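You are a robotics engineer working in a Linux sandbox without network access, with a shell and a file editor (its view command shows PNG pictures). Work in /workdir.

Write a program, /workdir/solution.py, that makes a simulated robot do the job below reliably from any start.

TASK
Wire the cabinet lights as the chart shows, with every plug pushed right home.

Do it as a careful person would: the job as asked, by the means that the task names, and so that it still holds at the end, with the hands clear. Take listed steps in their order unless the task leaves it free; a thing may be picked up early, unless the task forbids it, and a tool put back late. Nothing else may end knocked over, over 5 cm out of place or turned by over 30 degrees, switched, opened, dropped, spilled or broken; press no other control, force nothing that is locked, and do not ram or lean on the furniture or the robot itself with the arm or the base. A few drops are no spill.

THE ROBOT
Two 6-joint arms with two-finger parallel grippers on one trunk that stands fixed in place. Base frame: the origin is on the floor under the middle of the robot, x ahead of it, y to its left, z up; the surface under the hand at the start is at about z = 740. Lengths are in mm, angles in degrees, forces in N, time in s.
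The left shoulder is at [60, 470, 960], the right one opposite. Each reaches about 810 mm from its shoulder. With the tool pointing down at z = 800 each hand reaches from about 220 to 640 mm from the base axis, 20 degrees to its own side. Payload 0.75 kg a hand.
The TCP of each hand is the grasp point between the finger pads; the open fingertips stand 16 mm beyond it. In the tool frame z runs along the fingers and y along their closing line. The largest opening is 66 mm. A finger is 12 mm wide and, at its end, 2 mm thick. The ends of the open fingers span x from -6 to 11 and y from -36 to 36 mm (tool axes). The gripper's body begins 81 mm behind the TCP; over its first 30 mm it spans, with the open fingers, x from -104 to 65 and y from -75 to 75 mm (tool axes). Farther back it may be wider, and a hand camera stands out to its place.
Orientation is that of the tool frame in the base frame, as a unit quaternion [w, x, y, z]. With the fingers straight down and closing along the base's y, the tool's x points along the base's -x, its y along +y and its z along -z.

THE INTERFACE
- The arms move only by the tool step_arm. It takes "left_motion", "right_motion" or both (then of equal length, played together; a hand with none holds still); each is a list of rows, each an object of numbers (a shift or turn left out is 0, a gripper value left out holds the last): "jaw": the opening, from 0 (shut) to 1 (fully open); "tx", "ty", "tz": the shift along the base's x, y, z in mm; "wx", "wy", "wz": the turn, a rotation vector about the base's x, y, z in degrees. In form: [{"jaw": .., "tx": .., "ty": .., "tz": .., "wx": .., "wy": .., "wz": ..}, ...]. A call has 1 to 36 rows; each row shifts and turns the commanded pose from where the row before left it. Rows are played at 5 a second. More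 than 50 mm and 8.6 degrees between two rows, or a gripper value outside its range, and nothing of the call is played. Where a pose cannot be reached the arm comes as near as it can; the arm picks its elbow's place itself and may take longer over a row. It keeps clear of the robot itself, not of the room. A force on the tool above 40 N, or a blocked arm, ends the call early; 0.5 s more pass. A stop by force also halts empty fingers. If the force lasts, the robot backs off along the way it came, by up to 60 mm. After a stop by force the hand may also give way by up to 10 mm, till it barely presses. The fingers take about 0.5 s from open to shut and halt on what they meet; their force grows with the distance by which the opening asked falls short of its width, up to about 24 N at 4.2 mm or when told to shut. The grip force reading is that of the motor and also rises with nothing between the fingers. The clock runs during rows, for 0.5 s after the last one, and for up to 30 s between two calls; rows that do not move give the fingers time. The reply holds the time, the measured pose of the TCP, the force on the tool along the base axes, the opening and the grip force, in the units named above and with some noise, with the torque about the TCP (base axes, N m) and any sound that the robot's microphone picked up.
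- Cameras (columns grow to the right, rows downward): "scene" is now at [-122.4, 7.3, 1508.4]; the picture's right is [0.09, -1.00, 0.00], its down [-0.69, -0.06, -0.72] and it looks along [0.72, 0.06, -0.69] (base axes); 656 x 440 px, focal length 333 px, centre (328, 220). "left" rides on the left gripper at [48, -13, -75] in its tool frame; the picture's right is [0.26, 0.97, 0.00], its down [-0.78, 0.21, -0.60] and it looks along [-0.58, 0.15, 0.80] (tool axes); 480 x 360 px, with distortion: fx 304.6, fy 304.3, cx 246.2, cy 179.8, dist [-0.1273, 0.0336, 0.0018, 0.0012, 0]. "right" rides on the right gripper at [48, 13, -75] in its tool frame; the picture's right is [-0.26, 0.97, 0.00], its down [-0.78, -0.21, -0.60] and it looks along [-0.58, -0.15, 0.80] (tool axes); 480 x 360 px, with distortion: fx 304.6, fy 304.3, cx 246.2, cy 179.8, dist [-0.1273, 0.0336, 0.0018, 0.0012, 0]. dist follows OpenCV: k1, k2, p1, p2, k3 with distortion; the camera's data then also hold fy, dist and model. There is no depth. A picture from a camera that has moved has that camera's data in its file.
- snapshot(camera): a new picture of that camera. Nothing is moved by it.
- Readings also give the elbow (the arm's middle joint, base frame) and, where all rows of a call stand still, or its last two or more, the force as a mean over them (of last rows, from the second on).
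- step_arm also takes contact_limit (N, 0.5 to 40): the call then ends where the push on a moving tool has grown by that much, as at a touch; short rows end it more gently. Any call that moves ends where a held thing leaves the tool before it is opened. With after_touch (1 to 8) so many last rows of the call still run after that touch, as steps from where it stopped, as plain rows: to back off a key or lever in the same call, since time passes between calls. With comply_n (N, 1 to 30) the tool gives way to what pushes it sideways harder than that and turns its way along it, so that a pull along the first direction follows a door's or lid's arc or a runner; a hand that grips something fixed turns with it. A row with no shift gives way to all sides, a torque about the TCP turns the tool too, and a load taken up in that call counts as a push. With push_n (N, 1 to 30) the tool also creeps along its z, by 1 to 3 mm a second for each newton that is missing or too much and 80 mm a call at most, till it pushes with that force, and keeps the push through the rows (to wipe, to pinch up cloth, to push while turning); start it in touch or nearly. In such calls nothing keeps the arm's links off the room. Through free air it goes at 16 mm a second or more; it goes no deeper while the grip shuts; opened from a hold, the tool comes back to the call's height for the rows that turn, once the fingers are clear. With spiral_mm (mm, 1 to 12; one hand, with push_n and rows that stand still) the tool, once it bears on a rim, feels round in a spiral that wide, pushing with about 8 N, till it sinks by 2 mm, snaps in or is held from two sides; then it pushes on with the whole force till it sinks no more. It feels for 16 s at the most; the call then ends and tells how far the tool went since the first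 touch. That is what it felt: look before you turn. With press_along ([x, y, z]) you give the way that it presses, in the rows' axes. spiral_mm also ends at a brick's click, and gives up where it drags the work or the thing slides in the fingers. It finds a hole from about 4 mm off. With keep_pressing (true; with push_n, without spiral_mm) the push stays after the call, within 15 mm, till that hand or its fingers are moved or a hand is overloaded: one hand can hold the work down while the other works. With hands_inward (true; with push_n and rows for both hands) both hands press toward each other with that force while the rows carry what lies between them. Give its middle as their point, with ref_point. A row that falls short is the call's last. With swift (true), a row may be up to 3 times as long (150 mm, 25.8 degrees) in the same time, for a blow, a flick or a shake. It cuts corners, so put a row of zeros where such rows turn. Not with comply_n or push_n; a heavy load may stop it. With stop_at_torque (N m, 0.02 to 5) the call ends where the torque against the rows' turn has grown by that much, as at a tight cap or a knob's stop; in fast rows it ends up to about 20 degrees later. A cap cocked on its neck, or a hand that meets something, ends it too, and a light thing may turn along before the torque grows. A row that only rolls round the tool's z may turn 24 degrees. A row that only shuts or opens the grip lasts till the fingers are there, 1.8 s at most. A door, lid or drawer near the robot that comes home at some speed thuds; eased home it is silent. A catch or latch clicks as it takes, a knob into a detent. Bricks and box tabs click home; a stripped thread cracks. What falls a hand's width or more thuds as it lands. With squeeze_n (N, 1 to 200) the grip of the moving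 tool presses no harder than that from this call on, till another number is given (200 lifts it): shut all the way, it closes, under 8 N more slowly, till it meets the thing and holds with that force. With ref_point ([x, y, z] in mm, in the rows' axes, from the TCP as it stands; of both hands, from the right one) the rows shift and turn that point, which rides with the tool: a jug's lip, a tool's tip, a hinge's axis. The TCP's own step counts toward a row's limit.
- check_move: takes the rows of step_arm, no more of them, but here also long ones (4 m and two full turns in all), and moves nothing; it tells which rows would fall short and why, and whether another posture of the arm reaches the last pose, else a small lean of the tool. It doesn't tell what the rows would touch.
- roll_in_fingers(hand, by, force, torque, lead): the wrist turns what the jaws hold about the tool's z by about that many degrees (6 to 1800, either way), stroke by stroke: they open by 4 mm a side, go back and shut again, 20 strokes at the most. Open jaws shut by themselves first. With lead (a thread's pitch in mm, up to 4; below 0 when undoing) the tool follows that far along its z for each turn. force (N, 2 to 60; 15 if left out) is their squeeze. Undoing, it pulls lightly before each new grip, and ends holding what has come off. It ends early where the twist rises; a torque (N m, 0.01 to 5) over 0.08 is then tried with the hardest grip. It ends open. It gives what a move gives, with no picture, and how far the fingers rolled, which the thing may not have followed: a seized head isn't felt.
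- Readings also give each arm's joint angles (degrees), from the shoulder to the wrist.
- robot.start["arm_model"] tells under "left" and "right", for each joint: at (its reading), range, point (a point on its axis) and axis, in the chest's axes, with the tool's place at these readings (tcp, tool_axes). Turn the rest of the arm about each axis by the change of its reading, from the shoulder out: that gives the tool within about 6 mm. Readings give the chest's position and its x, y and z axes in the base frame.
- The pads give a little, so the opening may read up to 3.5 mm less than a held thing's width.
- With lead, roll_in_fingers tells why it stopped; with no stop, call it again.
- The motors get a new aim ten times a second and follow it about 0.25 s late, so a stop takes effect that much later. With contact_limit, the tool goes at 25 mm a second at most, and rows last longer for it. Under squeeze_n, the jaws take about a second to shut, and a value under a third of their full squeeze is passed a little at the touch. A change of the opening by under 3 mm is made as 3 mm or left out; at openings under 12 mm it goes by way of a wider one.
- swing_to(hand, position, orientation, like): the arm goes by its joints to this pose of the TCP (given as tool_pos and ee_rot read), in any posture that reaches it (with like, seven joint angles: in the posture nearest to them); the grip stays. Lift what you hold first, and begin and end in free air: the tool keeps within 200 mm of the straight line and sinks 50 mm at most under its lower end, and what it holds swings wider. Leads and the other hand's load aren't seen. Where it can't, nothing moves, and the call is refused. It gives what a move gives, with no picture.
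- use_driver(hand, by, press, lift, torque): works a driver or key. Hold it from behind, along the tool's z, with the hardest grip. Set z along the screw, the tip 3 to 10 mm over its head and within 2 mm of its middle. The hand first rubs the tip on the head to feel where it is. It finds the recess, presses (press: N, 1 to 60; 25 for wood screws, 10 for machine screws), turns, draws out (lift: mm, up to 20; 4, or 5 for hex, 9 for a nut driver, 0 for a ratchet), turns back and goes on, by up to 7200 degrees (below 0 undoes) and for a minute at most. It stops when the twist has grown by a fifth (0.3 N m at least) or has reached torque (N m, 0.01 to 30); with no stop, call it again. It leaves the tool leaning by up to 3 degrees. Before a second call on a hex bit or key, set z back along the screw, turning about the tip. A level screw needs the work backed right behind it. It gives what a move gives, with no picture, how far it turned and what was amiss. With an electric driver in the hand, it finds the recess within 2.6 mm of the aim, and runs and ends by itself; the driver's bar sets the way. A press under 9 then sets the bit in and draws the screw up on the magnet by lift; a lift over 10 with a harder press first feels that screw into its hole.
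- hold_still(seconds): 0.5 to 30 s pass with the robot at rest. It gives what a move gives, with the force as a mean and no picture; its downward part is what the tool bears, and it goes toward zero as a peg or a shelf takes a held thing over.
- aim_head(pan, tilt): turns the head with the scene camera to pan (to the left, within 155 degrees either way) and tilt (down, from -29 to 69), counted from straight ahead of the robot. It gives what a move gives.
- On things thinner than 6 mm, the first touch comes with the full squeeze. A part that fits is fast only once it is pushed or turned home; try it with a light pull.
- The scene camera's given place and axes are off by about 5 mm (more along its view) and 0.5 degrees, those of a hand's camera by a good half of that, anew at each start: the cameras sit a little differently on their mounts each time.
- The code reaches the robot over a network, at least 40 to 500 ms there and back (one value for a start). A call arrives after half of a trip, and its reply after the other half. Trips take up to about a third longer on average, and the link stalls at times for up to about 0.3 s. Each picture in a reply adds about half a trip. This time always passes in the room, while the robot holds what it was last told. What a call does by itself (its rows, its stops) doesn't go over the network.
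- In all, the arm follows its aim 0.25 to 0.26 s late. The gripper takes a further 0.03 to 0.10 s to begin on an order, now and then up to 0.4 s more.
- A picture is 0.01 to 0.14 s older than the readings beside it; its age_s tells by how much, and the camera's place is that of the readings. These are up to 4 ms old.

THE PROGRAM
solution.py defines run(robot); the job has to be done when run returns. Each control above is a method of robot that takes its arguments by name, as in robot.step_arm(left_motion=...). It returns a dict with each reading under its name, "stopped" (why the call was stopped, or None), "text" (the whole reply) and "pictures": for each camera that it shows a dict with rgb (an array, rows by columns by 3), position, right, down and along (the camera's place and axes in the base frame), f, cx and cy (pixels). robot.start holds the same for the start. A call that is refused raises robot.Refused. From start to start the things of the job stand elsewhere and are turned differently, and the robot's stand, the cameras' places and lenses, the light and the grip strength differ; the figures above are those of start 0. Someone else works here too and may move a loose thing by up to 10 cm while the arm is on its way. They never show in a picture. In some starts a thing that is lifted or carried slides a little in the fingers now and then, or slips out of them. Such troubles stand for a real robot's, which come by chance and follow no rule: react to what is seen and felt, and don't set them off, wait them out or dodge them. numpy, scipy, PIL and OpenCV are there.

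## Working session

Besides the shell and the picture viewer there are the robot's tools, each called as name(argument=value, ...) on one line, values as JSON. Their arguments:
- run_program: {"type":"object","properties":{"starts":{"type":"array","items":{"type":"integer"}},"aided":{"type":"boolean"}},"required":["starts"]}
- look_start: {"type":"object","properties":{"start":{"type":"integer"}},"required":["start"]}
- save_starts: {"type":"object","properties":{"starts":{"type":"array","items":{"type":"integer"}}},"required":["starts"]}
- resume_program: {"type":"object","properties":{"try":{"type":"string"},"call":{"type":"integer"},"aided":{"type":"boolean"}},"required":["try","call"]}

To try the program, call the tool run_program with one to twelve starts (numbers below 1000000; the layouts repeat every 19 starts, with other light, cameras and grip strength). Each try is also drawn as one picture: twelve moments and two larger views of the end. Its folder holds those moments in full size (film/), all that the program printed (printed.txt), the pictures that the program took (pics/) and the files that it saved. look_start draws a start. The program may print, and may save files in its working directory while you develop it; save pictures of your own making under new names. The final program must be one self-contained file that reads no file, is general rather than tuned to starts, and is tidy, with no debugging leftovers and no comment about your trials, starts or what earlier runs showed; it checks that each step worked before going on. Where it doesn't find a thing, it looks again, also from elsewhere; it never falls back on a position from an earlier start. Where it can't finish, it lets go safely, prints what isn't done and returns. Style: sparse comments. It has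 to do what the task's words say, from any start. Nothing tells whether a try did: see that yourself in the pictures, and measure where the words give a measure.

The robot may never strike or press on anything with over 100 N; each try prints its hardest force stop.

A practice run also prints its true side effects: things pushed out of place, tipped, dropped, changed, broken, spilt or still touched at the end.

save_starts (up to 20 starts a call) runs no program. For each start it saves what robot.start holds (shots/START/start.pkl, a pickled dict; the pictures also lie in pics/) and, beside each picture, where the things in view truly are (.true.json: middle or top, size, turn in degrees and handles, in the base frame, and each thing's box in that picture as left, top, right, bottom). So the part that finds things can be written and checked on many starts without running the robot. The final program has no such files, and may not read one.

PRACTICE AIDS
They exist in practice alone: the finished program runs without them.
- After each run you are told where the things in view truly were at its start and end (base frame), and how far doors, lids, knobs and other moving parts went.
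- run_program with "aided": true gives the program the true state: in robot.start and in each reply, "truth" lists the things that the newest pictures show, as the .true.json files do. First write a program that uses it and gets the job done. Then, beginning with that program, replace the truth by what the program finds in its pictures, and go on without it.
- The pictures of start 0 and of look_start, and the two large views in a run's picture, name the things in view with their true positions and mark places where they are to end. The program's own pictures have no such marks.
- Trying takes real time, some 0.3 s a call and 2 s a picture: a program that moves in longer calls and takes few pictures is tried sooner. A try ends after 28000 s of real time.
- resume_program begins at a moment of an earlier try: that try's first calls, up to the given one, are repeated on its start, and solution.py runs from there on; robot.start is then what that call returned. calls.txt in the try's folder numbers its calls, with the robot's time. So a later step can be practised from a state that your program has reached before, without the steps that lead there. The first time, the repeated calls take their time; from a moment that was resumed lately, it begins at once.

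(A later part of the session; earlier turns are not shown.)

```bash
cd /workdir && ls && wc -l src/* && cat build.sh && cat src/a_geometry.py
```

```text
an1.py
b1.py
body_lead.py
build.sh
core.py
d1.py
dev.py
devhook.py
draw.py
e1.py
e2.py
e3.py
ed.py
en.py
ev.py
exp1.py
exp2.py
exp3.py
exp4.py
exp5.py
exp6.py
fin.py
finger.pkl
fit2.py
fitfinger.py
fitmodel.py
fr.py
heard.py
ins.py
k1.py
k2.py
k3.py
k4.py
k5.py
k6.py
logwrap.py
m1.py
m2.py
m3.py
meas.pkl
mkexp.py
mkres.py
mont.py
odd.py
pics
plot.py
pm.py
probe1.py
pv.py
replay.py
runs
set7.pkl
shots
smoke.py
solution.py
src
src_v1
src_v2
src_v3
src_v4
src_v5
src_v6
src_v7
src_v8
st.log
start0
startviews.pkl
states
t1.py
t10.py
t11.py
t12.py
t13.py
t2.py
t3.pkl
t3.py
t9.py
tr.sh
trace.txt
v
views.pkl
views4.pkl
vw.py
y1.py
y10.py
y11.py
y12.py
y13.py
y14.py
y15.py
y16.py
y17.py
y18.py
y19.py
y2.py
y3.py
y4.py
y5.py
y6.py
y7.py
y8.py
y9.py
z1.py
z2.py
z3.py
z4.py
z5.py
z6.py
z7.py
   86 src/a_geometry.py
  331 src/b_vision.py
  265 src/c_arm.py
  208 src/d_find.py
  763 src/e_task.py
 1653 total
#!/bin/bash
cd /workdir; cat src/[a-e]_*.py > core.py; cat core.py "$@" > solution.py
"""Wire the cabinet lights: carry each plug over the boxes and push it home in its socket.

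All planning is done in the panel frame: x points into the sockets from the boxes' front faces,
y runs along the row of boxes to the left, z is up from the panel. Lengths in mm, angles in degrees.
"""
import re
from collections import namedtuple

import cv2
import numpy as np
from scipy.spatial.transform import Rotation

# name: middle, width, colour
BOXES = {
    "driver": (280, 130, (135, 150, 170)),
    "switch": (155, 70, (30, 80, 190)),
    "lamp A": (60, 70, (170, 175, 185)),
    "splitter": (-75, 140, (215, 120, 45)),
    "lamp B": (-210, 70, (170, 175, 185)),
    "lamp C": (-310, 70, (170, 175, 185)),
}
SOCKETS = {
    "driver OUT": 250, "switch IN": 172, "switch OUT": 138, "splitter IN": -24,
    "lamp A": 60, "splitter A": -58, "splitter B": -92, "lamp B": -210, "splitter C": -126, "lamp C": -310,
}
CHART = [
    ("black", "driver OUT", "switch IN"),
    ("black", "switch OUT", "splitter IN"),
    ("white", "lamp A", "splitter A"),
    ("white", "splitter B", "lamp B"),
    ("white", "splitter C", "lamp C"),
]
SOCKET_KIND = {name: kind for kind, *names in CHART for name in names}
PARTNER = {name: other for _, *names in CHART for name, other in (names, names[::-1])}
BOX_DEPTH, BOX_HEIGHT, SOCKET_Z = 71.7, 24.6, 12.0
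PANEL_X, PANEL_Y, PANEL_Z, TABLE_Z = (-135, 260), (-372, 352), 758.0, -18.0
PINS = {"black": (3.175, 30.0), "white": (1.75, 14.0)}
BODY_LENGTH, BODY_WIDTH, BOOT_LENGTH, CABLE_LENGTH = 26.0, 13.0, 10.0, 300.0
X, Y, Z = np.eye(3)


class Trouble(Exception):
    """A step that could not be done."""


def unit(v):
    return v / np.maximum(np.linalg.norm(v, axis=-1, keepdims=True), 1e-9)


def turn(vector):
    return Rotation.from_rotvec(vector, degrees=True).as_matrix()


def pose(position=(0, 0, 0), rotation=np.eye(3)):
    matrix = np.eye(4)
    matrix[:3, :3], matrix[:3, 3] = rotation, position
    return matrix


def inverse(matrix):
    return pose(-matrix[:3, :3].T @ matrix[:3, 3], matrix[:3, :3].T)


def carry(matrix, points):
    return np.asarray(points, float) @ matrix[:3, :3].T + matrix[:3, 3]


def nudged(matrix, step):
    """The pose shifted by step[:3] and turned about its own origin by step[3:], both in the outer axes."""
    return pose(matrix[:3, 3] + step[:3], turn(step[3:]) @ matrix[:3, :3])


def offset(start, end):
    twist = Rotation.from_matrix(end[:3, :3] @ start[:3, :3].T).as_rotvec(degrees=True)
    return np.r_[end[:3, 3] - start[:3, 3], twist]


def hand_pose(position, pitch=0.0, yaw=0.0):
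    """Fingers down, then leaning forward by pitch, then turned by yaw."""
    return pose(position, turn(yaw * Z) @ turn(-pitch * Y) @ np.diag([-1.0, 1.0, -1.0]))


def heading(matrix):
    return np.degrees(np.arctan2(matrix[1, 0], matrix[0, 0]))
```

```bash
cd /workdir && cat src/b_vision.py
```

```text
class View:
    """A picture with its lens, the camera's pose and a mask of what the fingers hide."""

    def __init__(self, picture):
        self.rgb = picture["rgb"].astype(np.float32)
        self.focal = np.array([picture["f"], picture.get("fy", picture["f"])])
        self.centre = np.array([picture["cx"], picture["cy"]])
        self.dist = np.array(picture.get("dist", np.zeros(5)), float)
        axes = np.column_stack([picture["right"], picture["down"], picture["along"]])
        self.camera = pose(picture["position"], Rotation.from_matrix(axes).as_matrix())
        self.clear = np.ones(self.rgb.shape[:2], np.float32)

    def pixels(self, points):
        """Pixels of points in the camera's frame; those far outside the lens's field are sent off the picture."""
        flat = points[..., :2] / np.maximum(points[..., 2:], 1e-3)
        x, y = flat[..., 0], flat[..., 1]
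        r2 = np.minimum(x * x + y * y, 2.0)
        k1, k2, p1, p2, _ = self.dist
        gain = 1 + k1 * r2 + k2 * r2 * r2
        near = r2 < 2.0
        bent = np.stack([x * gain + near * (2 * p1 * x * y + p2 * (r2 + 2 * x * x)),
                         y * gain + near * (p1 * (r2 + 2 * y * y) + 2 * p2 * x * y)], -1)
        return np.clip(bent * self.focal + self.centre, -8000, 8000)

    def project(self, points):
        return self.pixels(carry(inverse(self.camera), points))

    def shows(self, pixels):
        return sample(self.clear, pixels) > 0.99

    def flatten(self, xs, ys, z):
        """The level plane at height z as a picture, rows along xs, with the mask of where it is seen."""
        grid = np.stack(np.meshgrid(xs, ys, [z], indexing="ij"), -1)[:, :, 0]
        pixels = self.project(grid)
        return sample(self.rgb, pixels), self.shows(pixels)


def sample(image, pixels):
    count = pixels[..., 0].size
    flat = np.zeros((-(-count // 512) * 512 + 512, 2), np.float32)
    flat[:count] = pixels.reshape(-1, 2)
    values = cv2.remap(image, flat.reshape(-1, 512, 2), None, cv2.INTER_LINEAR)
    return values.reshape(len(flat), -1)[:count].reshape(pixels.shape[:-1] + image.shape[2:])


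# Points on an object's edges. tint is the direction of the colour step going inward (zero: any step).
Edges = namedtuple("Edges", "point tangent inward tint weight")
BRIGHT, DARK, ANY = np.full(3, 0.577), np.full(3, -0.577), np.zeros(3)


def edges(points, tangents, inwards, tint, weight=1.0):
    points = np.asarray(points, float)
    spread = [np.broadcast_to(np.asarray(part, float), points.shape) for part in (tangents, inwards, tint)]
    return Edges(points, *spread, np.full(len(points), weight))


def joined(groups):
    return Edges(*[np.concatenate(parts) for parts in zip(*groups)])


def subset(outline, keep):
    return Edges(*[part[keep] for part in outline])


def line_edges(start, end, inward, tint, weight=1.0, spacing=3.0):
    start, end = np.array(start, float), np.array(end, float)
    length = np.linalg.norm(end - start)
    steps = np.linspace(2.0, length - 2.0, max(2, int(length / spacing)))[:, None] / length
    return edges(start + steps * (end - start), unit(end - start), inward, tint, weight)


def ring_edges(middle, radius, first, second, count, tint, weight=1.0):
    angles = np.linspace(0, 2 * np.pi, count, endpoint=False)[:, None]
    outward = np.cos(angles) * first + np.sin(angles) * second
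    return edges(middle + radius * outward, np.cross(np.cross(first, second), outward), -outward, tint, weight)


def edge_normals(view, outline, placed):
    """Pixels and inward normals of edge points, for an object at the pose `placed` in the camera's frame."""
    pixels = view.pixels(carry(placed, outline.point))
    along = unit(view.pixels(carry(placed, outline.point + 0.05 * outline.tangent)) - pixels)
    inward = view.pixels(carry(placed, outline.point + 0.05 * outline.inward)) - pixels
    normals = np.column_stack([-along[:, 1], along[:, 0]])
    return pixels, normals * np.sign((normals * inward).sum(1))[:, None]


def edge_steps(view, outline, pixels, normals, span):
    """The colour step at each offset along each normal."""
    offsets = np.arange(-span - 1, span + 1.01, 0.5)
    across = np.column_stack([-normals[:, 1], normals[:, 0]])[:, None]
    line = pixels[:, None] + offsets[None, :, None] * normals[:, None]
    profile = sum(sample(view.rgb, line + side * across) for side in (-1, 0, 1)) / 3
    step = profile[:, 4:] - profile[:, :-4]
    steps = np.where(outline.tint.any(1)[:, None], (step * outline.tint[:, None]).sum(2), np.linalg.norm(step, axis=2))
    seen = view.shows(line)
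    return offsets[2:-2], np.where(seen[:, 4:] & seen[:, :-4], steps, 0.0)


def find_edges(view, outline, pixels, normals, span):
    offsets, steps = edge_steps(view, outline, pixels, normals, span + 0.5)
    best = np.argmax(np.sqrt(np.maximum(steps, 0)) * (1 - 0.3 * (offsets / span) ** 2), axis=1)
    best = np.clip(best, 1, len(offsets) - 2)
    rows = np.arange(len(best))
    before, peak, after = (steps[rows, best + k] for k in (-1, 0, 1))
    bend = np.minimum(before - 2 * peak + after, -1e-6)
    found = offsets[best] + 0.5 * np.clip(0.5 * (before - after) / bend, -2, 2)
    return found, np.where((before > 0) & (after > 0), np.clip((peak - 6) / 20, 0, 1), 0.0)


def best_shift(view, outline, pixels, normals, reach):
    """The shift of the whole outline in the picture that meets the most edges, and how well it does."""
    offsets, steps = edge_steps(view, outline, pixels, normals, 1.5 * reach)
    steps = np.sqrt(np.clip(steps, 0, 80)) * outline.weight[:, None]
    axis = np.arange(-reach, reach + 0.1)
    shifts = np.stack(np.meshgrid(axis, axis), -1).reshape(-1, 2)
    index = np.rint((normals @ shifts.T - offsets[0]) * 2).astype(int)
    score = np.take_along_axis(steps, np.clip(index, 0, len(offsets) - 1), 1).sum(0)
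    score *= 1 - 0.1 * (shifts ** 2).sum(1) / reach ** 2
    return shifts[score.argmax()], score.max()


Fit = namedtuple("Fit", "values covariance support share")


def fit_outline(view, outline_at, place, prior, reach=0, start=None, spans=(4, 3, 2, 2)):
    """Fit the parameters of place(), an object's pose in the camera's frame, to the edges in the picture."""
    information = np.linalg.inv(prior)
    values = np.zeros(len(prior)) if start is None else np.array(start, float)
    for number, span in enumerate(spans):
        outline = outline_at(place(values))
        pixels, normals = edge_normals(view, outline, place(values))
        if reach and number == 0 and len(pixels):
            pixels = pixels + best_shift(view, outline, pixels, normals, reach)[0]
        seen = view.shows(pixels + 2 * normals) & view.shows(pixels - 2 * normals)
        if seen.sum() < 6:
            return Fit(values, prior, 0.0, 0.0)
        outline, pixels, normals = subset(outline, seen), pixels[seen], normals[seen]
        found, strength = find_edges(view, outline, pixels, normals, span)
        goal = (pixels * normals).sum(1) + found

        def misses(trial):
            return (view.pixels(carry(place(trial), outline.point)) * normals).sum(1) - goal

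        for scale in (np.inf if reach and number == 0 else span, span / 2, span / 4):
            miss = misses(values)
            slope = np.column_stack([(misses(values + step) - miss) / 0.01 for step in 0.01 * np.eye(len(values))])
            weight = strength * outline.weight / (1 + (miss / scale) ** 2)
            total = information + slope.T @ (slope * weight[:, None])
            values = values - np.linalg.solve(total, slope.T @ (weight * miss) + information @ values)
    support = (strength * outline.weight)[np.abs(misses(values)) < 1.0].sum()
    return Fit(values, np.linalg.inv(total), support, support / outline.weight.sum())


def label_edges(near, far, middle, half):
    z, left, right = BOX_HEIGHT + 0.5, middle + half, middle - half
    return [line_edges((near, right, z), (near, left, z), X, BRIGHT),
            line_edges((far, right, z), (far, left, z), -X, BRIGHT),
            line_edges((near, right, z), (far, right, z), Y, BRIGHT),
            line_edges((near, left, z), (far, left, z), -Y, BRIGHT)]


def panel_faces():
    """The printed and moulded edges of the boxes, each group with the direction from which it can be seen."""
    groups = []
    for name, (middle, width, _) in BOXES.items():
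        left, right, back, top = middle + width / 2, middle - width / 2, BOX_DEPTH - 0.7, BOX_HEIGHT - 0.7
        if name.startswith("lamp"):
            groups.append((ring_edges(np.array([44.6, middle, 25.7]), 24.8, X, Y, 40, BRIGHT), Z))
        else:
            groups += [(side, Z) for side in label_edges(37.1, 55.5, middle, width / 2 - 7)]
        groups += [(line_edges((back, right, top), (back, left, top), -X, ANY, 0.4, 5), -X),
                   (line_edges((0, left - 0.7, top), (back, left - 0.7, top), -Y, ANY, 0.4, 5), -Y),
                   (line_edges((0, right + 0.7, top), (back, right + 0.7, top), Y, ANY, 0.4, 5), Y),
                   (line_edges((0.7, right, 0.7), (0.7, left, 0.7), Z, ANY, 0.25, 5), -X)]
    for name, y in SOCKETS.items():
        groups += [(side, Z) for side in label_edges(3.85, 17.2, y, 12.15)]
        groups.append((ring_edges(np.array([0, y, SOCKET_Z]), PINS[SOCKET_KIND[name]][0] + 0.27, Y, Z, 12, DARK), -X))
    return joined([group for group, _ in groups]), np.concatenate([[face] * len(group.point) for group, face in groups])


PANEL_EDGES, PANEL_FACING = panel_faces()


def panel_outline(placed):
    to_camera = unit(inverse(placed)[:3, 3] - PANEL_EDGES.point)
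    least = np.where(PANEL_FACING[:, 1] == 0, 0.3, 0.05)
    return subset(PANEL_EDGES, (to_camera * PANEL_FACING).sum(1) > least)


def row_template(xs, ys):
    """The tops of the boxes as seen from above."""
    x, y = np.meshgrid(xs, ys, indexing="ij")
    image = np.full(x.shape + (3,), (130, 150, 150), np.float32)
    row = (x > 0) & (x < BOX_DEPTH)
    image[row & (abs(y) < 345)] = (80, 85, 85)
    for name, (middle, width, colour) in BOXES.items():
        image[row & (abs(y - middle) < width / 2)] = colour
        if name.startswith("lamp"):
            image[np.hypot(x - 44.6, y - middle) < 24.8] = (235, 235, 220)
        else:
            image[(abs(x - 46.3) < 9.2) & (abs(y - middle) < width / 2 - 7)] = 200
    for middle in SOCKETS.values():
        image[(abs(x - 10.5) < 6.7) & (abs(y - middle) < 12.2)] = 200
    return image


def detail(image, seen):
    seen = seen.astype(np.float32)
    mean = cv2.GaussianBlur(image * seen[..., None], (0, 0), 5) / (cv2.GaussianBlur(seen, (0, 0), 5)[..., None] + 1e-6)
    return (image - mean) * seen[..., None]


def match_row(view, reach, yaws):
    """Search the row of boxes near where the view's pose puts it; gives the camera's pose and the likeness."""
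    xs, ys = np.arange(-20.0, 92, 2), np.arange(-380.0, 380, 2)
    template = row_template(xs, ys)
    template = detail(template, np.ones(template.shape[:2]))
    wide_x, wide_y = np.arange(-20.0 - reach, 92 + reach, 2), np.arange(-380.0 - reach, 380 + reach, 2)
    given, best = view.camera, (None, -1.0)
    for yaw in yaws:
        view.camera = pose(given[:3, 3], turn(yaw * Z) @ given[:3, :3])
        image, seen = view.flatten(wide_x, wide_y, BOX_HEIGHT)
        image = detail(image, seen)
        energy = cv2.matchTemplate((image ** 2).sum(2), np.ones(template.shape[:2], np.float32), cv2.TM_CCORR)
        likeness = cv2.matchTemplate(image, template, cv2.TM_CCORR) / np.sqrt((energy + 1e6) * (template ** 2).sum())
        i, j = np.unravel_index(likeness.argmax(), likeness.shape)
        if likeness[i, j] > best[1]:
            best = (pose((reach - 2 * i, reach - 2 * j, 0)) @ view.camera, likeness[i, j])
    view.camera = given
    return best


def finger_outline(opening):
    groups = []
    for side in (1, -1):
        flip = np.array([1, side, 1])
        heel, toe = np.array([7.9, opening / 2, 16.2]) * flip, np.array([-1.8, opening / 2, 16.2]) * flip
        back = heel + 2.05 * side * Y
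        groups += [line_edges(back, back + np.array([6.0, 13.1, -30]) * flip, -X, DARK),
                   line_edges(toe, toe + np.array([-12.5, 3.5, -35]) * flip, side * Y, DARK),
                   line_edges(heel, toe, side * Y, DARK, spacing=1.8)]
    return joined(groups)


FINGER_PARTS = [
    [(7.9, 0, 16.2), (7.9, 2.1, 16.2), (-1.8, 0, 16.2), (18, 24, -33), (18, 4.5, -33), (-28, 7.3, -57), (-28, 40, -57)],
    [(x, y, z) for x, z in ((19, -31), (12, -26), (24, -45), (-28, -57), (-10, -30)) for y in (12, 75)],
]


def fill_hull(view, mask, points, value):
    """Paint the outline of a convex solid, given by its corners in the camera's frame."""
    pairs = np.triu_indices(len(points), 1)
    steps = np.linspace(0, 1, 5)[:, None, None]
    dense = points[pairs[0]] * steps + points[pairs[1]] * (1 - steps)
    hull = cv2.convexHull(np.rint(view.pixels(dense.reshape(-1, 3)) * 8).astype(np.int32))
    cv2.fillConvexPoly(mask, hull, value, cv2.LINE_8, 3)


def hide_fingers(view, mount, opening):
    for side in (1, -1):
        for part in FINGER_PARTS:
            corners = (np.array(part, float) + opening / 2 * Y) * [1, side, 1]
            fill_hull(view, view.clear, carry(inverse(mount), corners), 0.0)
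    view.clear = cv2.erode(view.clear, np.ones((3, 3), np.uint8))


# A plug's outline as it shows, less the mirroring edges: body length, width and rounding, pin radius and reach.
PLUG_LOOKS = {"black": (25.2, 12.3, 1.4, 3.15, 43.0), "white": (25.8, 13.0, 1.95, 1.6, 26.5)}


def plug_parts(kind):
    """Body, boot and pin as clouds of corners; x runs along the pin from the middle of the body."""
    length, width, rounding, radius, tip = PLUG_LOOKS[kind]

    def rings(*sections):
        angles = np.linspace(0, 2 * np.pi, 16, endpoint=False)
        return np.array([(x, r * np.cos(a), r * np.sin(a)) for x, r in sections for a in angles])

    signs = np.array([(a, b, c) for a in (1, -1) for b in (1, -1) for c in (1, -1)])
    corner = np.array([length, width, width]) / 2 - rounding + rounding * unit(np.array([X, Y, Z, X + Y, Y + Z, X + Z]))
    body = (signs[:, None] * corner).reshape(-1, 3)
    boot = rings((-length / 2, 4.0), (-length / 2 - BOOT_LENGTH, 2.8))
    dome = [(tip - radius + radius * np.sin(a), radius * np.cos(a)) for a in np.radians([0, 25, 50, 75])]
    return body, boot, rings((length / 2, radius), *dome)


PLUG_PARTS = {kind: plug_parts(kind) for kind in PINS}
PLUG_TINT = {"black": DARK, "white": unit(np.array([1.0, 0.2, 0.4]))}


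def plug_outline(kind, placed):
    """The plug's silhouette as seen from the camera; a white one also shows the near edge of its top."""
    parts = PLUG_PARTS[kind]
    flats = [(seen[:, :2] / seen[:, 2:] * 300).astype(np.float32) for seen in (carry(placed, part) for part in parts)]
    orders = [cv2.convexHull(flat, returnPoints=False)[:, 0] for flat in flats]
    groups = []
    for number, (part, flat, order) in enumerate(zip(parts, flats, orders)):
        loop = np.r_[order, order[0]]
        lengths = np.r_[0, np.cumsum(np.linalg.norm(np.diff(flat[loop], axis=0), axis=1))]
        marks = np.linspace(0, lengths[-1], (64, 20, 36)[number], endpoint=False)
        side = np.searchsorted(lengths, marks, "right") - 1
        share = ((marks - lengths[side]) / np.diff(lengths)[side])[:, None]
        first, second = loop[side], loop[side + 1]
        points = part[first] + share * (part[second] - part[first])
        spots = flat[first] + share * (flat[second] - flat[first])
        keep = np.ones(len(points), bool) if number != 1 else points[:, 0] > part[:, 0].min() + 1
        for other in set(range(3)) - {number}:
            hull = flats[other][orders[other]]
            keep &= [cv2.pointPolygonTest(hull, (float(u), float(v)), True) < -0.7 for u, v in spots]
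        at_tip = points[:, 0] > part[:, 0].max() - PINS[kind][0]
        tint, weight = (ANY, 0.5 + at_tip) if number == 2 else (PLUG_TINT[kind], 1.0)
        tangents = unit(part[second] - part[first])
        if number == 0 and kind == "white":
            weight = np.where(points[:, 2] < 0, 0.5, 1.0)
        groups.append(subset(edges(points, tangents, unit(part.mean(0) - points), tint, weight), keep))
    eye = inverse(placed)[:3, 3]
    if kind == "white" and abs(eye[0]) > BODY_LENGTH:
        x, z = np.sign(eye[0]) * (BODY_LENGTH / 2 - 0.7), BODY_WIDTH / 2 - 0.6
        groups.append(line_edges((x, -6, z), (x, 6, z), -x * X, ANY, spacing=1.2))
    return joined(groups)


def hide_plug(view, kind, placed):
    mask = np.ones_like(view.clear)
    for part in PLUG_PARTS[kind]:
        corners = np.rint(view.pixels(carry(placed, part)) * 8).astype(np.int32)
        cv2.fillConvexPoly(mask, cv2.convexHull(corners), 0.0, cv2.LINE_8, 3)
    view.clear = view.clear * cv2.erode(mask, np.ones((3, 3), np.uint8))
```

```bash
cd /workdir && cat src/c_arm.py src/d_find.py
```

```text
ROW_KEYS = ("tx", "ty", "tz", "wx", "wy", "wz")
JOINTS = [0, 1, 3, 4, 5, 6]
FULL_OPENING = 66.0
# In N: the hardest push on a plug, and the greatest reading that stays clear of the stop on force.
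FIRM_PUSH, SAFE_FORCE = 27.0, 35.0
JOINT_STIFFNESS = np.array([170, 900, 800, 75, 160, 40])  # N m per radian
GRIPPER_CORNERS = np.array([(x, y, -81) for x in (-104, 65) for y in (-75, 75)])
# The wrist's distance from the shoulder: what is planned with, and what is never passed.
REACH, FULL_REACH = 588.0, 600.0
# The robot's own trunk in the base frame, with a margin.
TRUNK_FRONT, TRUNK_TOP = 190.0, 845.0


def read_pose(reply, side):
    w, x, y, z = reply[side + "_ee_rot"]
    return pose(reply[side + "_tool_pos"], Rotation.from_quat([x, y, z, w]).as_matrix())


class Arm:
    """One arm with its camera. It learns from the pictures where the hand truly is, and moves it against friction."""

    def __init__(self, robot, side, base):
        self.robot, self.side, self.base = robot, side, base
        self.sign = 1 if side == "left" else -1
        self.model = robot.start["arm_model"][side]
        self.reply = robot.start
        self.mount, self.mount_share = None, -1.0
        # Errors of the readings: six joint offsets, then a pose error that wanders as the arm moves.
        self.errors = np.zeros(12)
        self.doubt = np.diag(np.repeat([0.7, 3.0, 0.0, 0.0], 3) ** 2)
        self.last_fix = None
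        # Each joint stays put until its aim is a band away; slack is where the aim stands within that band.
        self.band = np.array([0.2, 0.75, 0.27, 0.12, 0.14, 0.12])
        self.slack = np.zeros(6)
        # The force that friction alone reads as while the hand goes forward.
        self.drag = np.zeros(3)
        # popped: some plug other than the one being shoved was heard to come loose.
        self.snapped = self.popped = self.overloaded = False
        self.refresh()

    def refresh(self):
        chest = self.base @ pose(self.robot.start["chest position"], np.array(self.robot.start["chest axes"]).T)
        self.shoulder = carry(chest, self.model["point"][1])
        self.jacobian = self.tool_motions(chest)
        self.error_map = np.c_[self.jacobian, np.eye(6)]
        self.reading = self.base @ read_pose(self.reply, self.side)
        self.pose = nudged(self.reading, self.error_map @ self.errors)

    @property
    def angles(self):
        return np.array(self.reply[self.side + "_joint angles"])[JOINTS]

    @property
    def opening(self):
        return self.reply[self.side + "_opening"]

    @property
    def force(self):
        return self.base[:3, :3] @ self.reply.get(self.side + "_mean force", self.reply[self.side + "_ft_force"])

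    def tool_motions(self, frame):
        """The tool's motion for one degree of each joint, with the chest at this frame."""
        axes, points = [], []
        for joint, angle in zip(JOINTS, self.angles):
            axis, point = unit(np.array(self.model["axis"][joint])), np.array(self.model["point"][joint])
            axes.append(frame[:3, :3] @ axis)
            points.append(carry(frame, point))
            rotation = turn(axis * (angle - self.model["at"][joint]))
            frame = frame @ pose(point - rotation @ point, rotation)
        return np.c_[np.radians(np.cross(axes, carry(frame, self.model["tcp"]) - np.array(points))), axes].T

    def as_read(self, hand):
        return nudged(hand, -self.error_map @ self.errors)

    def stretch(self, hand):
        """How far the wrist would be from the shoulder with the hand at this pose; below the shoulder counts extra."""
        way = carry(self.as_read(hand), -200 * Z) - self.shoulder
        return np.linalg.norm(way) + 0.2 * max(10 - way[2], 0)

    def within_reach(self, hand, reach=REACH - 8):
        inward = unit(self.shoulder - carry(self.as_read(hand), -200 * Z))
        return nudged(hand, np.r_[max(self.stretch(hand) - reach, 0) * inward, 0, 0, 0])

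    def clears_trunk(self, hand):
        x, _, z = carry(inverse(self.base) @ self.as_read(hand), GRIPPER_CORNERS).T
        return ((x > TRUNK_FRONT) | (z > TRUNK_TOP)).all()

    def twist(self, hand):
        """How far the wrist is rolled from its middle with the hand at this pose."""
        x, y, _ = hand[:3, 3] - self.shoulder
        return (heading(hand) - np.degrees(np.arctan2(y, x))) % 360 - 180

    def play(self, steps, opening=None, rest=2, **options):
        """Play rows of pose steps, given in the panel's axes."""
        before, jacobian = self.angles, self.jacobian
        to_base = self.base[:3, :3].T
        rows = [dict(zip(ROW_KEYS, map(float, np.r_[to_base @ step[:3], to_base @ step[3:]]))) for step in steps]
        rows += [{"tx": 0.0} for _ in range(rest)]
        if opening is not None:
            rows[0]["jaw"] = float(opening / FULL_OPENING)
        self.reply = self.robot.step_arm(**{self.side + "_motion": rows}, **options)
        self.refresh()
        text = self.reply["text"]
        self.snapped = (self.snapped or "snap" in text) and "pop" not in text
        self.popped |= "pop" in text
        self.overloaded |= "passed its limit" in text
        moved = self.angles - before
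        asked = np.linalg.lstsq((jacobian + self.jacobian) / 2, sum(steps, np.zeros(6)), rcond=1e-3)[0]
        slack = np.where(abs(moved) > 0.25, self.band * np.sign(moved), self.slack + asked - moved)
        self.slack = np.clip(slack, -self.band, self.band)
        return self.reply

    def steps_for(self, change, pace, swing=6.0):
        count = int(max(1, np.ceil(np.linalg.norm(change[:3]) / pace), np.ceil(np.linalg.norm(change[3:]) / swing)))
        return [change / count] * count

    def take_up(self, change):
        """The extra step that brings each joint's aim to the edge of its band, ready for this motion."""
        jacobian = self.jacobian
        wanted = np.linalg.lstsq(jacobian, change, rcond=1e-3)[0]
        edge = np.where(abs(wanted) > 0.02, self.band * np.sign(wanted), self.slack)
        return jacobian @ (edge - self.slack)

    def move(self, *goals, opening=None, pace=30.0, **options):
        """Move through these poses, never rolling the wrist by way of its stop."""
        path = [self.pose]
        for goal in goals:
            if abs(self.twist(goal) - self.twist(path[-1])) > 150:
                middle = (path[-1][:3, 3] + goal[:3, 3]) / 2
                roll = (self.twist(goal) + self.twist(path[-1])) / 2 - self.twist(hand_pose(middle))
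                path.append(hand_pose(middle, 0, roll))
            path.append(goal)
        places = [self.pose] + [self.within_reach(nudged(start, change), FULL_REACH) for start, end in zip(path, path[1:])
                                for change in np.cumsum(self.steps_for(offset(start, end), pace), axis=0)]
        steps = [step for start, end in zip(places, places[1:]) for step in self.steps_for(offset(start, end), 36, 7)]
        steps[0] = steps[0] + self.take_up(steps[0])
        for first in range(0, len(steps), 32):
            self.play(steps[first:first + 32], opening, 1, **options)
            shortfalls = re.findall(r"short by ([\d.]+) mm", self.reply["text"])
            if self.reply["stopped"] or any(float(way) > 8 for way in shortfalls):
                raise Trouble(f"the {self.side} hand was stopped on its way")

    def travel(self, goal, height, **options):
        """Rise to the height, cross over and sink to the goal."""
        start = self.pose
        over = [self.within_reach(pose((*place[:2, 3], max(place[2, 3], height)), place[:3, :3]), REACH + 4)
                for place in (start, goal)]
        self.move(*over[int(start[2, 3] > height - 5):], *[goal] * int(goal[2, 3] < height), **options)

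    def settle(self, goal, within, opening=None):
        """Move until the hand is at the goal."""
        for _ in range(4):
            self.move(goal, opening=opening)
            miss = offset(self.pose, goal)
            if np.linalg.norm(miss[:3]) < within and np.linalg.norm(miss[3:]) < within:
                break

    def press(self, direction, force, rows, steps=(), **options):
        direction = self.base[:3, :3].T @ unit(direction)
        return self.play(steps, None, rows, push_n=force, press_along=direction.tolist(), **options)

    def glide(self, way):
        """Go forward through free air, and note the friction."""
        self.play([np.r_[way * X, 0, 0, 0] + self.take_up(np.r_[way * X, 0, 0, 0])])
        self.drag = np.clip(self.force, (-9, -13, -4), (0, 13, 4))

    def add_force(self, force):
        """Lead the aim of the soft joints so that the hand puts out this much more force."""
        torques = np.degrees(self.jacobian[:3].T @ force) / 1000
        self.play(self.steps_for(self.jacobian @ np.degrees(torques / JOINT_STIFFNESS), 15))

    def shove(self, sign, done):
        """Push (sign 1) or pull (-1) along x, ever harder, until done; at the limit, sway up and down. Then ease off."""
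        sways, popped = [0, 7, 7, -7, -7, 7, 0], self.popped
        limit = min(FIRM_PUSH, np.sqrt(SAFE_FORCE ** 2 - self.drag[1] ** 2 - (abs(self.drag[2]) + 7) ** 2) + self.drag[0])
        for _ in range(40):
            if done() or not sways:
                break
            load = sign * self.drag - self.force
            push = min(max(sign * load[0], 0) + 3.5, limit)
            self.add_force(sign * push * X + (sways.pop(0) if push == limit else 0) * Z - load)
            if self.reply["stopped"]:
                break
        for _ in range(4):
            if np.linalg.norm(self.force) > 3:
                self.add_force(self.force)
        self.slack, self.popped = np.zeros(6), popped

    def rebase(self, base):
        """Take the panel's new place, to be confirmed by the next fix."""
        self.base = base
        self.doubt[6:, 6:] += np.diag(np.repeat([5.0, 0.7], 3) ** 2)
        self.refresh()

    def jaws(self, opening, rest=5, **options):
        return self.play([], opening, rest, **options)

    def look(self):
        view = View(self.robot.snapshot(camera=self.side)["pictures"][self.side])
        return self.register(view)

    def register(self, view):
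        if self.last_fix is None:
            self.find_mount(view)
        hide_fingers(view, self.mount, self.opening)
        view.camera = self.pose @ self.mount
        return view

    def find_mount(self, view):
        """The camera's true place on the gripper, from where the open fingers show best in its first pictures."""
        given = inverse(read_pose(self.reply, self.side)) @ view.camera
        outline = finger_outline(self.opening)
        for ahead in (0, -4, 4, -8, 8, -12, 12):
            fit = fit_outline(view, lambda _: outline, lambda shift: inverse(pose(shift) @ given),
                              np.eye(3) * 25.0, 24, ahead * given[:3, 2], spans=(7, 5, 3, 2, 2))
            if fit.share > self.mount_share:
                self.mount, self.mount_share = pose(fit.values) @ given, fit.share

    def fix(self, view, wide=False):
        """Correct the hand's pose by the boxes in the view; tells whether they were recognised."""
        doubt = self.doubt.copy()
        if wide:
            doubt[6:, 6:] += np.diag(np.repeat([12.0, 1.5], 3) ** 2)
        elif self.last_fix is None:
            return False
        else:
            travel = offset(self.last_fix, self.reading)
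            way = np.linalg.norm(travel[:3]) / 100 + np.linalg.norm(travel[3:]) / 12
            doubt[6:, 6:] += np.diag(np.repeat([0.7 + 1.2 * way, 0.15 + 0.4 * way], 3) ** 2)
        mapping, guess = self.error_map, self.pose
        prior = mapping @ doubt @ mapping.T

        def place(error):
            return inverse(nudged(guess, error) @ self.mount)

        if wide:
            start = offset(guess, match_row(view, 50, np.arange(-9, 9.1, 1.5))[0] @ inverse(self.mount))
            fit = fit_outline(view, panel_outline, place, prior, 4, start, spans=(8, 6, 5, 4, 3, 3, 2, 2))
        else:
            fit = fit_outline(view, panel_outline, place, prior, reach=12)
        if fit.support < (80 if wide else 15) or min(fit.share, self.mount_share) < 0.55:
            return False
        gain = doubt @ mapping.T @ np.linalg.inv(prior)
        self.errors = self.errors + gain @ fit.values
        self.errors[6:] += offset(nudged(self.reading, mapping @ self.errors), nudged(guess, fit.values))
        self.refresh()
        self.doubt = doubt - gain @ (prior - fit.covariance) @ gain.T
        self.last_fix = self.reading
        view.camera = self.pose @ self.mount
        return True


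def find_panel(picture):
    """The robot's base in the panel frame, from a picture of the scene camera, or None."""
    view = View(picture)
    given = view.camera
    view.camera = pose((-380, 0, -PANEL_Z)) @ given
    camera, likeness = match_row(view, 300, np.arange(-24, 25, 2.0))
    if likeness < 0.35:
        return None
    view.camera = camera
    view.camera, _ = match_row(view, 20, np.arange(-1.5, 1.6, 0.25))
    return view.camera @ inverse(given)


Plug = namedtuple("Plug", "kind pose share cable")
SHADE_RANGE = {"black": (0.5, 1.15), "white": (0.0, 0.7)}

PLUG_TOP = np.array([(x, y, BODY_WIDTH / 2) for x in range(-10, 11) for y in (-3, 0, 3)])


def ground(x, y):
    """The height of what a plug would lie on."""
    on_panel = (x > PANEL_X[0]) & (x < PANEL_X[1]) & (y > PANEL_Y[0]) & (y < PANEL_Y[1])
    height = np.where(on_panel, 0.0, TABLE_Z)
    for middle, width, _ in BOXES.values():
        height = np.where((x > 0) & (x < BOX_DEPTH) & (abs(y - middle) < width / 2), BOX_HEIGHT, height)
    return height


def panel_colour(view):
    xs = np.r_[np.arange(PANEL_X[0], -20, 3), np.arange(BOX_DEPTH + 20, PANEL_X[1], 3)]
    image, seen = view.flatten(xs, np.arange(*PANEL_Y, 3), 0.0)
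    if seen.sum() < 100:
        raise Trouble("the panel is not in view")
    return np.median(image[seen], axis=0)


def lead_coloured(kind, ratio):
    """Whether colours, given as ratios to the panel's, could be those of such a lead."""
    red, green, blue = np.moveaxis(ratio, -1, 0)
    neutral = (red > 0.9 * green) & (red < 1.3 * green) & (blue > 0.85 * green) & (blue < 1.25 * green)
    return neutral & (green < 0.6 if kind == "black" else (red > 0.95) & (red > 1.025 * green))


class Level:
    """A level of the view as a map in mm, on which leads of one colour stand out bright."""

    def __init__(self, view, kind, z):
        self.kind, self.xs, self.ys = kind, np.arange(-220.0, 285), np.arange(-430.0, 430)
        image, self.seen = view.flatten(self.xs, self.ys, z)
        ratio = np.where(self.seen[..., None], image / panel_colour(view), 1.0).astype(np.float32)
        ratio = cv2.GaussianBlur(ratio, (0, 0), 0.8)
        self.shade = (np.log(ratio + 0.08) @ PLUG_TINT[kind]).astype(np.float32)
        self.coloured = cv2.blur(lead_coloured(kind, ratio).astype(np.float32), (3, 3))

    def at(self, image, points):
        return sample(image, (points - [self.xs[0], self.ys[0]])[..., ::-1])

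    def likely_plugs(self):
        """Places and headings where the map looks like a plug's body with its boot, best first."""
        shade, responses = np.clip(self.shade, *SHADE_RANGE[self.kind]), []
        yaws, (u, v) = np.arange(0, 360, 10), np.mgrid[-32:33, -32:33]
        for angle in np.radians(yaws):
            x, y = u * np.cos(angle) + v * np.sin(angle), abs(v * np.cos(angle) - u * np.sin(angle))
            inside = (abs(x) < 13) & (y < 6.5) | (x < 0) & (x > -27) & (y < 3.5)
            around = (abs(x) < 24) & (y < 15) & ((y > 9) | (x > 16))
            responses.append(cv2.filter2D(shade, -1, inside / inside.sum() - around / around.sum()))
        best = np.max(responses, axis=0) * cv2.blur(self.coloured, (9, 9))
        rows, columns = np.nonzero((best == cv2.dilate(best, np.ones((15, 15)))) & (best > 0.08))
        turns = yaws[np.array(responses)[:, rows, columns].argmax(0)]
        return np.column_stack([self.xs[rows], self.ys[columns], turns])[np.argsort(-best[rows, columns])]

    def ridge(self, points, angles):
        along = np.stack([np.cos(angles), np.sin(angles)], -1)
        across = along[..., ::-1] * [-1, 1]
        middle, left, right = (sum(self.at(self.shade, points + side * across + step * along) for step in (-2, 0, 2)) / 3
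                               for side in (0, 5, -5))
        contrast = np.clip(np.minimum(middle - left, middle - right) / 0.3, 0, 1)
        return contrast * (0.3 + 0.7 * self.at(self.coloured, points))

    def follow(self, plug):
        """The likeliest course of the plug's cable, in steps of 4 mm, up to where it is lost."""
        points = carry(plug, [(-BODY_LENGTH / 2 - BOOT_LENGTH + 2, side, 0) for side in range(-3, 4)])[:, :2]
        angles, scores = np.full(len(points), np.radians(heading(plug) + 180)), np.zeros(len(points))
        paths, bends = points[:, None], np.linspace(-0.3, 0.3, 7)
        best, best_score = paths[0, :0], 0.0
        for _ in range(int(CABLE_LENGTH / 4) + 3):
            angles = (angles[:, None] + bends).ravel()
            parents = np.repeat(np.arange(len(points)), len(bends))
            points = points[parents] + 4 * np.column_stack([np.cos(angles), np.sin(angles)])
            scores = (scores[:, None] - 3 * bends ** 2).ravel() + self.ridge(points, angles) - 0.25
            order = np.argsort(-scores)
            cells = np.rint(np.c_[points / 1.5, angles / 0.15])[order]
            keep = order[np.sort(np.unique(cells, axis=0, return_index=True)[1])[:150]]
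            paths = np.concatenate([paths[parents[keep]], points[keep, None]], 1)
            points, angles, scores = points[keep], angles[keep], scores[keep]
            if scores[0] > best_score:
                best, best_score = paths[0], scores[0]
            if scores[0] < best_score - 3:
                break
        return best


def behind_box(view, points):
    ray = points[:, None] + unit(view.camera[:3, 3] - points)[:, None] * np.array([-1.0, 4, 10, 20])[:, None]
    return ((ground(ray[..., 0], ray[..., 1]) == BOX_HEIGHT) & (ray[..., 2] < BOX_HEIGHT - 5)).any(1)


def fit_plug(view, kind, guess, doubt, reach, hops=0, roll=0.0):
    """Fit a plug that may be off the guess by this much along and about its own axes; each hop tries other turns."""
    free, to_camera = np.flatnonzero(doubt), inverse(view.camera)
    spread, rolled = np.array(doubt, float)[free], turn(roll * X)

    def place(values):
        step = np.eye(6)[:, free] @ values
        return to_camera @ guess @ pose(step[:3], turn(step[3:]) @ rolled)

    def outline_at(placed):
        outline = plug_outline(kind, placed)
        return subset(outline, ~behind_box(view, carry(view.camera @ placed, outline.point)))

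    def merit(fit):
        return fit.share * min(1.0, fit.support / 25) - 0.015 * ((fit.values / spread) ** 2).sum()

    prior = np.diag(spread ** 2)
    best = fit_outline(view, outline_at, place, prior, reach)
    turns = [size * spread * (free == axis) for axis in (3, 4, 5) if doubt[axis] > 3
             for size in ((-1.5, -0.7, 0.7, 1.5) if axis == 4 else (-1, 1))]
    for _ in range(hops):
        rival = max((fit_outline(view, outline_at, place, prior, reach, best.values + step) for step in turns), key=merit)
        if merit(rival) < merit(best) + 0.01:
            break
        best = rival
    return view.camera @ place(best.values) @ pose(rotation=rolled.T), best.share * min(1.0, best.support / 25)


def along_ray(view, plug, scale):
    eye = view.camera[:3, 3]
    return pose(eye + scale * (plug[:3, 3] - eye), plug[:3, :3])


def ray_scale(view, plug, z):
    """The factor on the plug's distance from the camera that puts it at height z."""
    return (view.camera[2, 3] - z) / (view.camera[2, 3] - plug[2, 3])


def colour_ratios(view, points):
    pixels = view.project(points)
    return sample(view.rgb, pixels) * view.shows(pixels)[:, None] / panel_colour(view)


def coloured_share(view, kind, plug):
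    return lead_coloured(kind, colour_ratios(view, carry(plug, PLUG_TOP))).mean()


def plug_coloured(view, kind, plug):
    """Whether body and boot have the lead's colour all over, and a black plug's pin is bright."""
    top = colour_ratios(view, carry(plug, PLUG_TOP))
    boot = colour_ratios(view, carry(plug, [(x, y, 2) for x in range(-24, -16) for y in (-1, 0, 1)]))
    pin = colour_ratios(view, carry(plug, [(x, 0, 1) for x in range(22, 40)]))
    if kind == "black":
        return min(lead_coloured(kind, top).mean(), lead_coloured(kind, boot).mean(), (pin[:, 1] > 0.65).mean()) > 0.6
    unlettered = np.percentile(top[:, 1], 8) > 0.7 * np.percentile(top[:, 1], 80)
    return unlettered and lead_coloured(kind, top).mean() > 0.7 and np.median(boot[:, 0]) > 0.9


def sunk(plug):
    """Whether the plug would lie inside a box."""
    x, y, z = carry(plug, [(x, y, 0) for x in (-10, 0, 10) for y in (-3, 3)]).T
    return (z < ground(x, y) - 9).any()


def fit_loose(view, kind, x, y, z, yaw):
    """The plug, flat or tilted, that best fits at about this place and heading."""
    fits = [fit_plug(view, kind, pose((x, y, z), turn((yaw + swing) * Z)), (10, 10, 0, 0, 0, 10), 5)
            for swing in (0, -12, 12)]
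    flat, share = max(fits, key=lambda fit: fit[1])
    if 0.35 < share < 0.8:
        tilted = fit_plug(view, kind, flat, (10, 10, 8, 10, 16, 8), 4, hops=2)
        if tilted[1] > share + 0.12:
            return tilted
    return flat, share


def find_plugs(view, kind, level):
    """The plugs of this colour that lie on this level, each with the course of its cable."""
    spots, cables, found = Level(view, kind, level + 8).likely_plugs(), Level(view, kind, level + 4), []
    on_level = np.any([ground(spots[:, 0] + step, spots[:, 1]) == level for step in (-20, 0, 20)], axis=0)
    for x, y, yaw in spots[on_level][:12]:
        for about in (0, 180):
            plug, share = fit_loose(view, kind, x, y, level + BODY_WIDTH / 2, yaw + about)
            if share > 0.5 and not sunk(plug) and plug_coloured(view, kind, plug):
                flat = along_ray(view, plug, ray_scale(view, plug, level + BODY_WIDTH / 2))
                found.append(Plug(kind, plug, share, cables.follow(flat)))
    return distinct([plug for plug in found if len(plug.cable) >= 3])


def distinct(found):
    """Of plugs found at one place, the one seen best, with the longest cable seen there."""
    plugs = []
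    for plug in sorted(found, key=lambda plug: -plug.share - 0.02 * min(len(plug.cable), 10)):
        if all(distance(plug.pose, other.pose) > 24 for other in plugs):
            alike = [other.cable for other in found if distance(plug.pose, other.pose) < 8 and other.pose[:3, 0] @ plug.pose[:3, 0] > 0.9]
            plugs.append(plug._replace(cable=max(alike, key=len)))
    return plugs


def distance(first, second):
    return np.linalg.norm(first[:2, 3] - second[:2, 3])


def dip(plug):
    """How far the pin points below the level."""
    return -np.degrees(np.arcsin(plug[2, 0]))


def joins(plug, other):
    """Whether the plug's cable runs into the other plug's boot."""
    boot = carry(other.pose, (-BODY_LENGTH / 2 - BOOT_LENGTH - 8, 0, 0))[:2]
    return len(plug.cable) > 50 and np.linalg.norm(plug.cable[50:] - boot, axis=1).min() < 7
```

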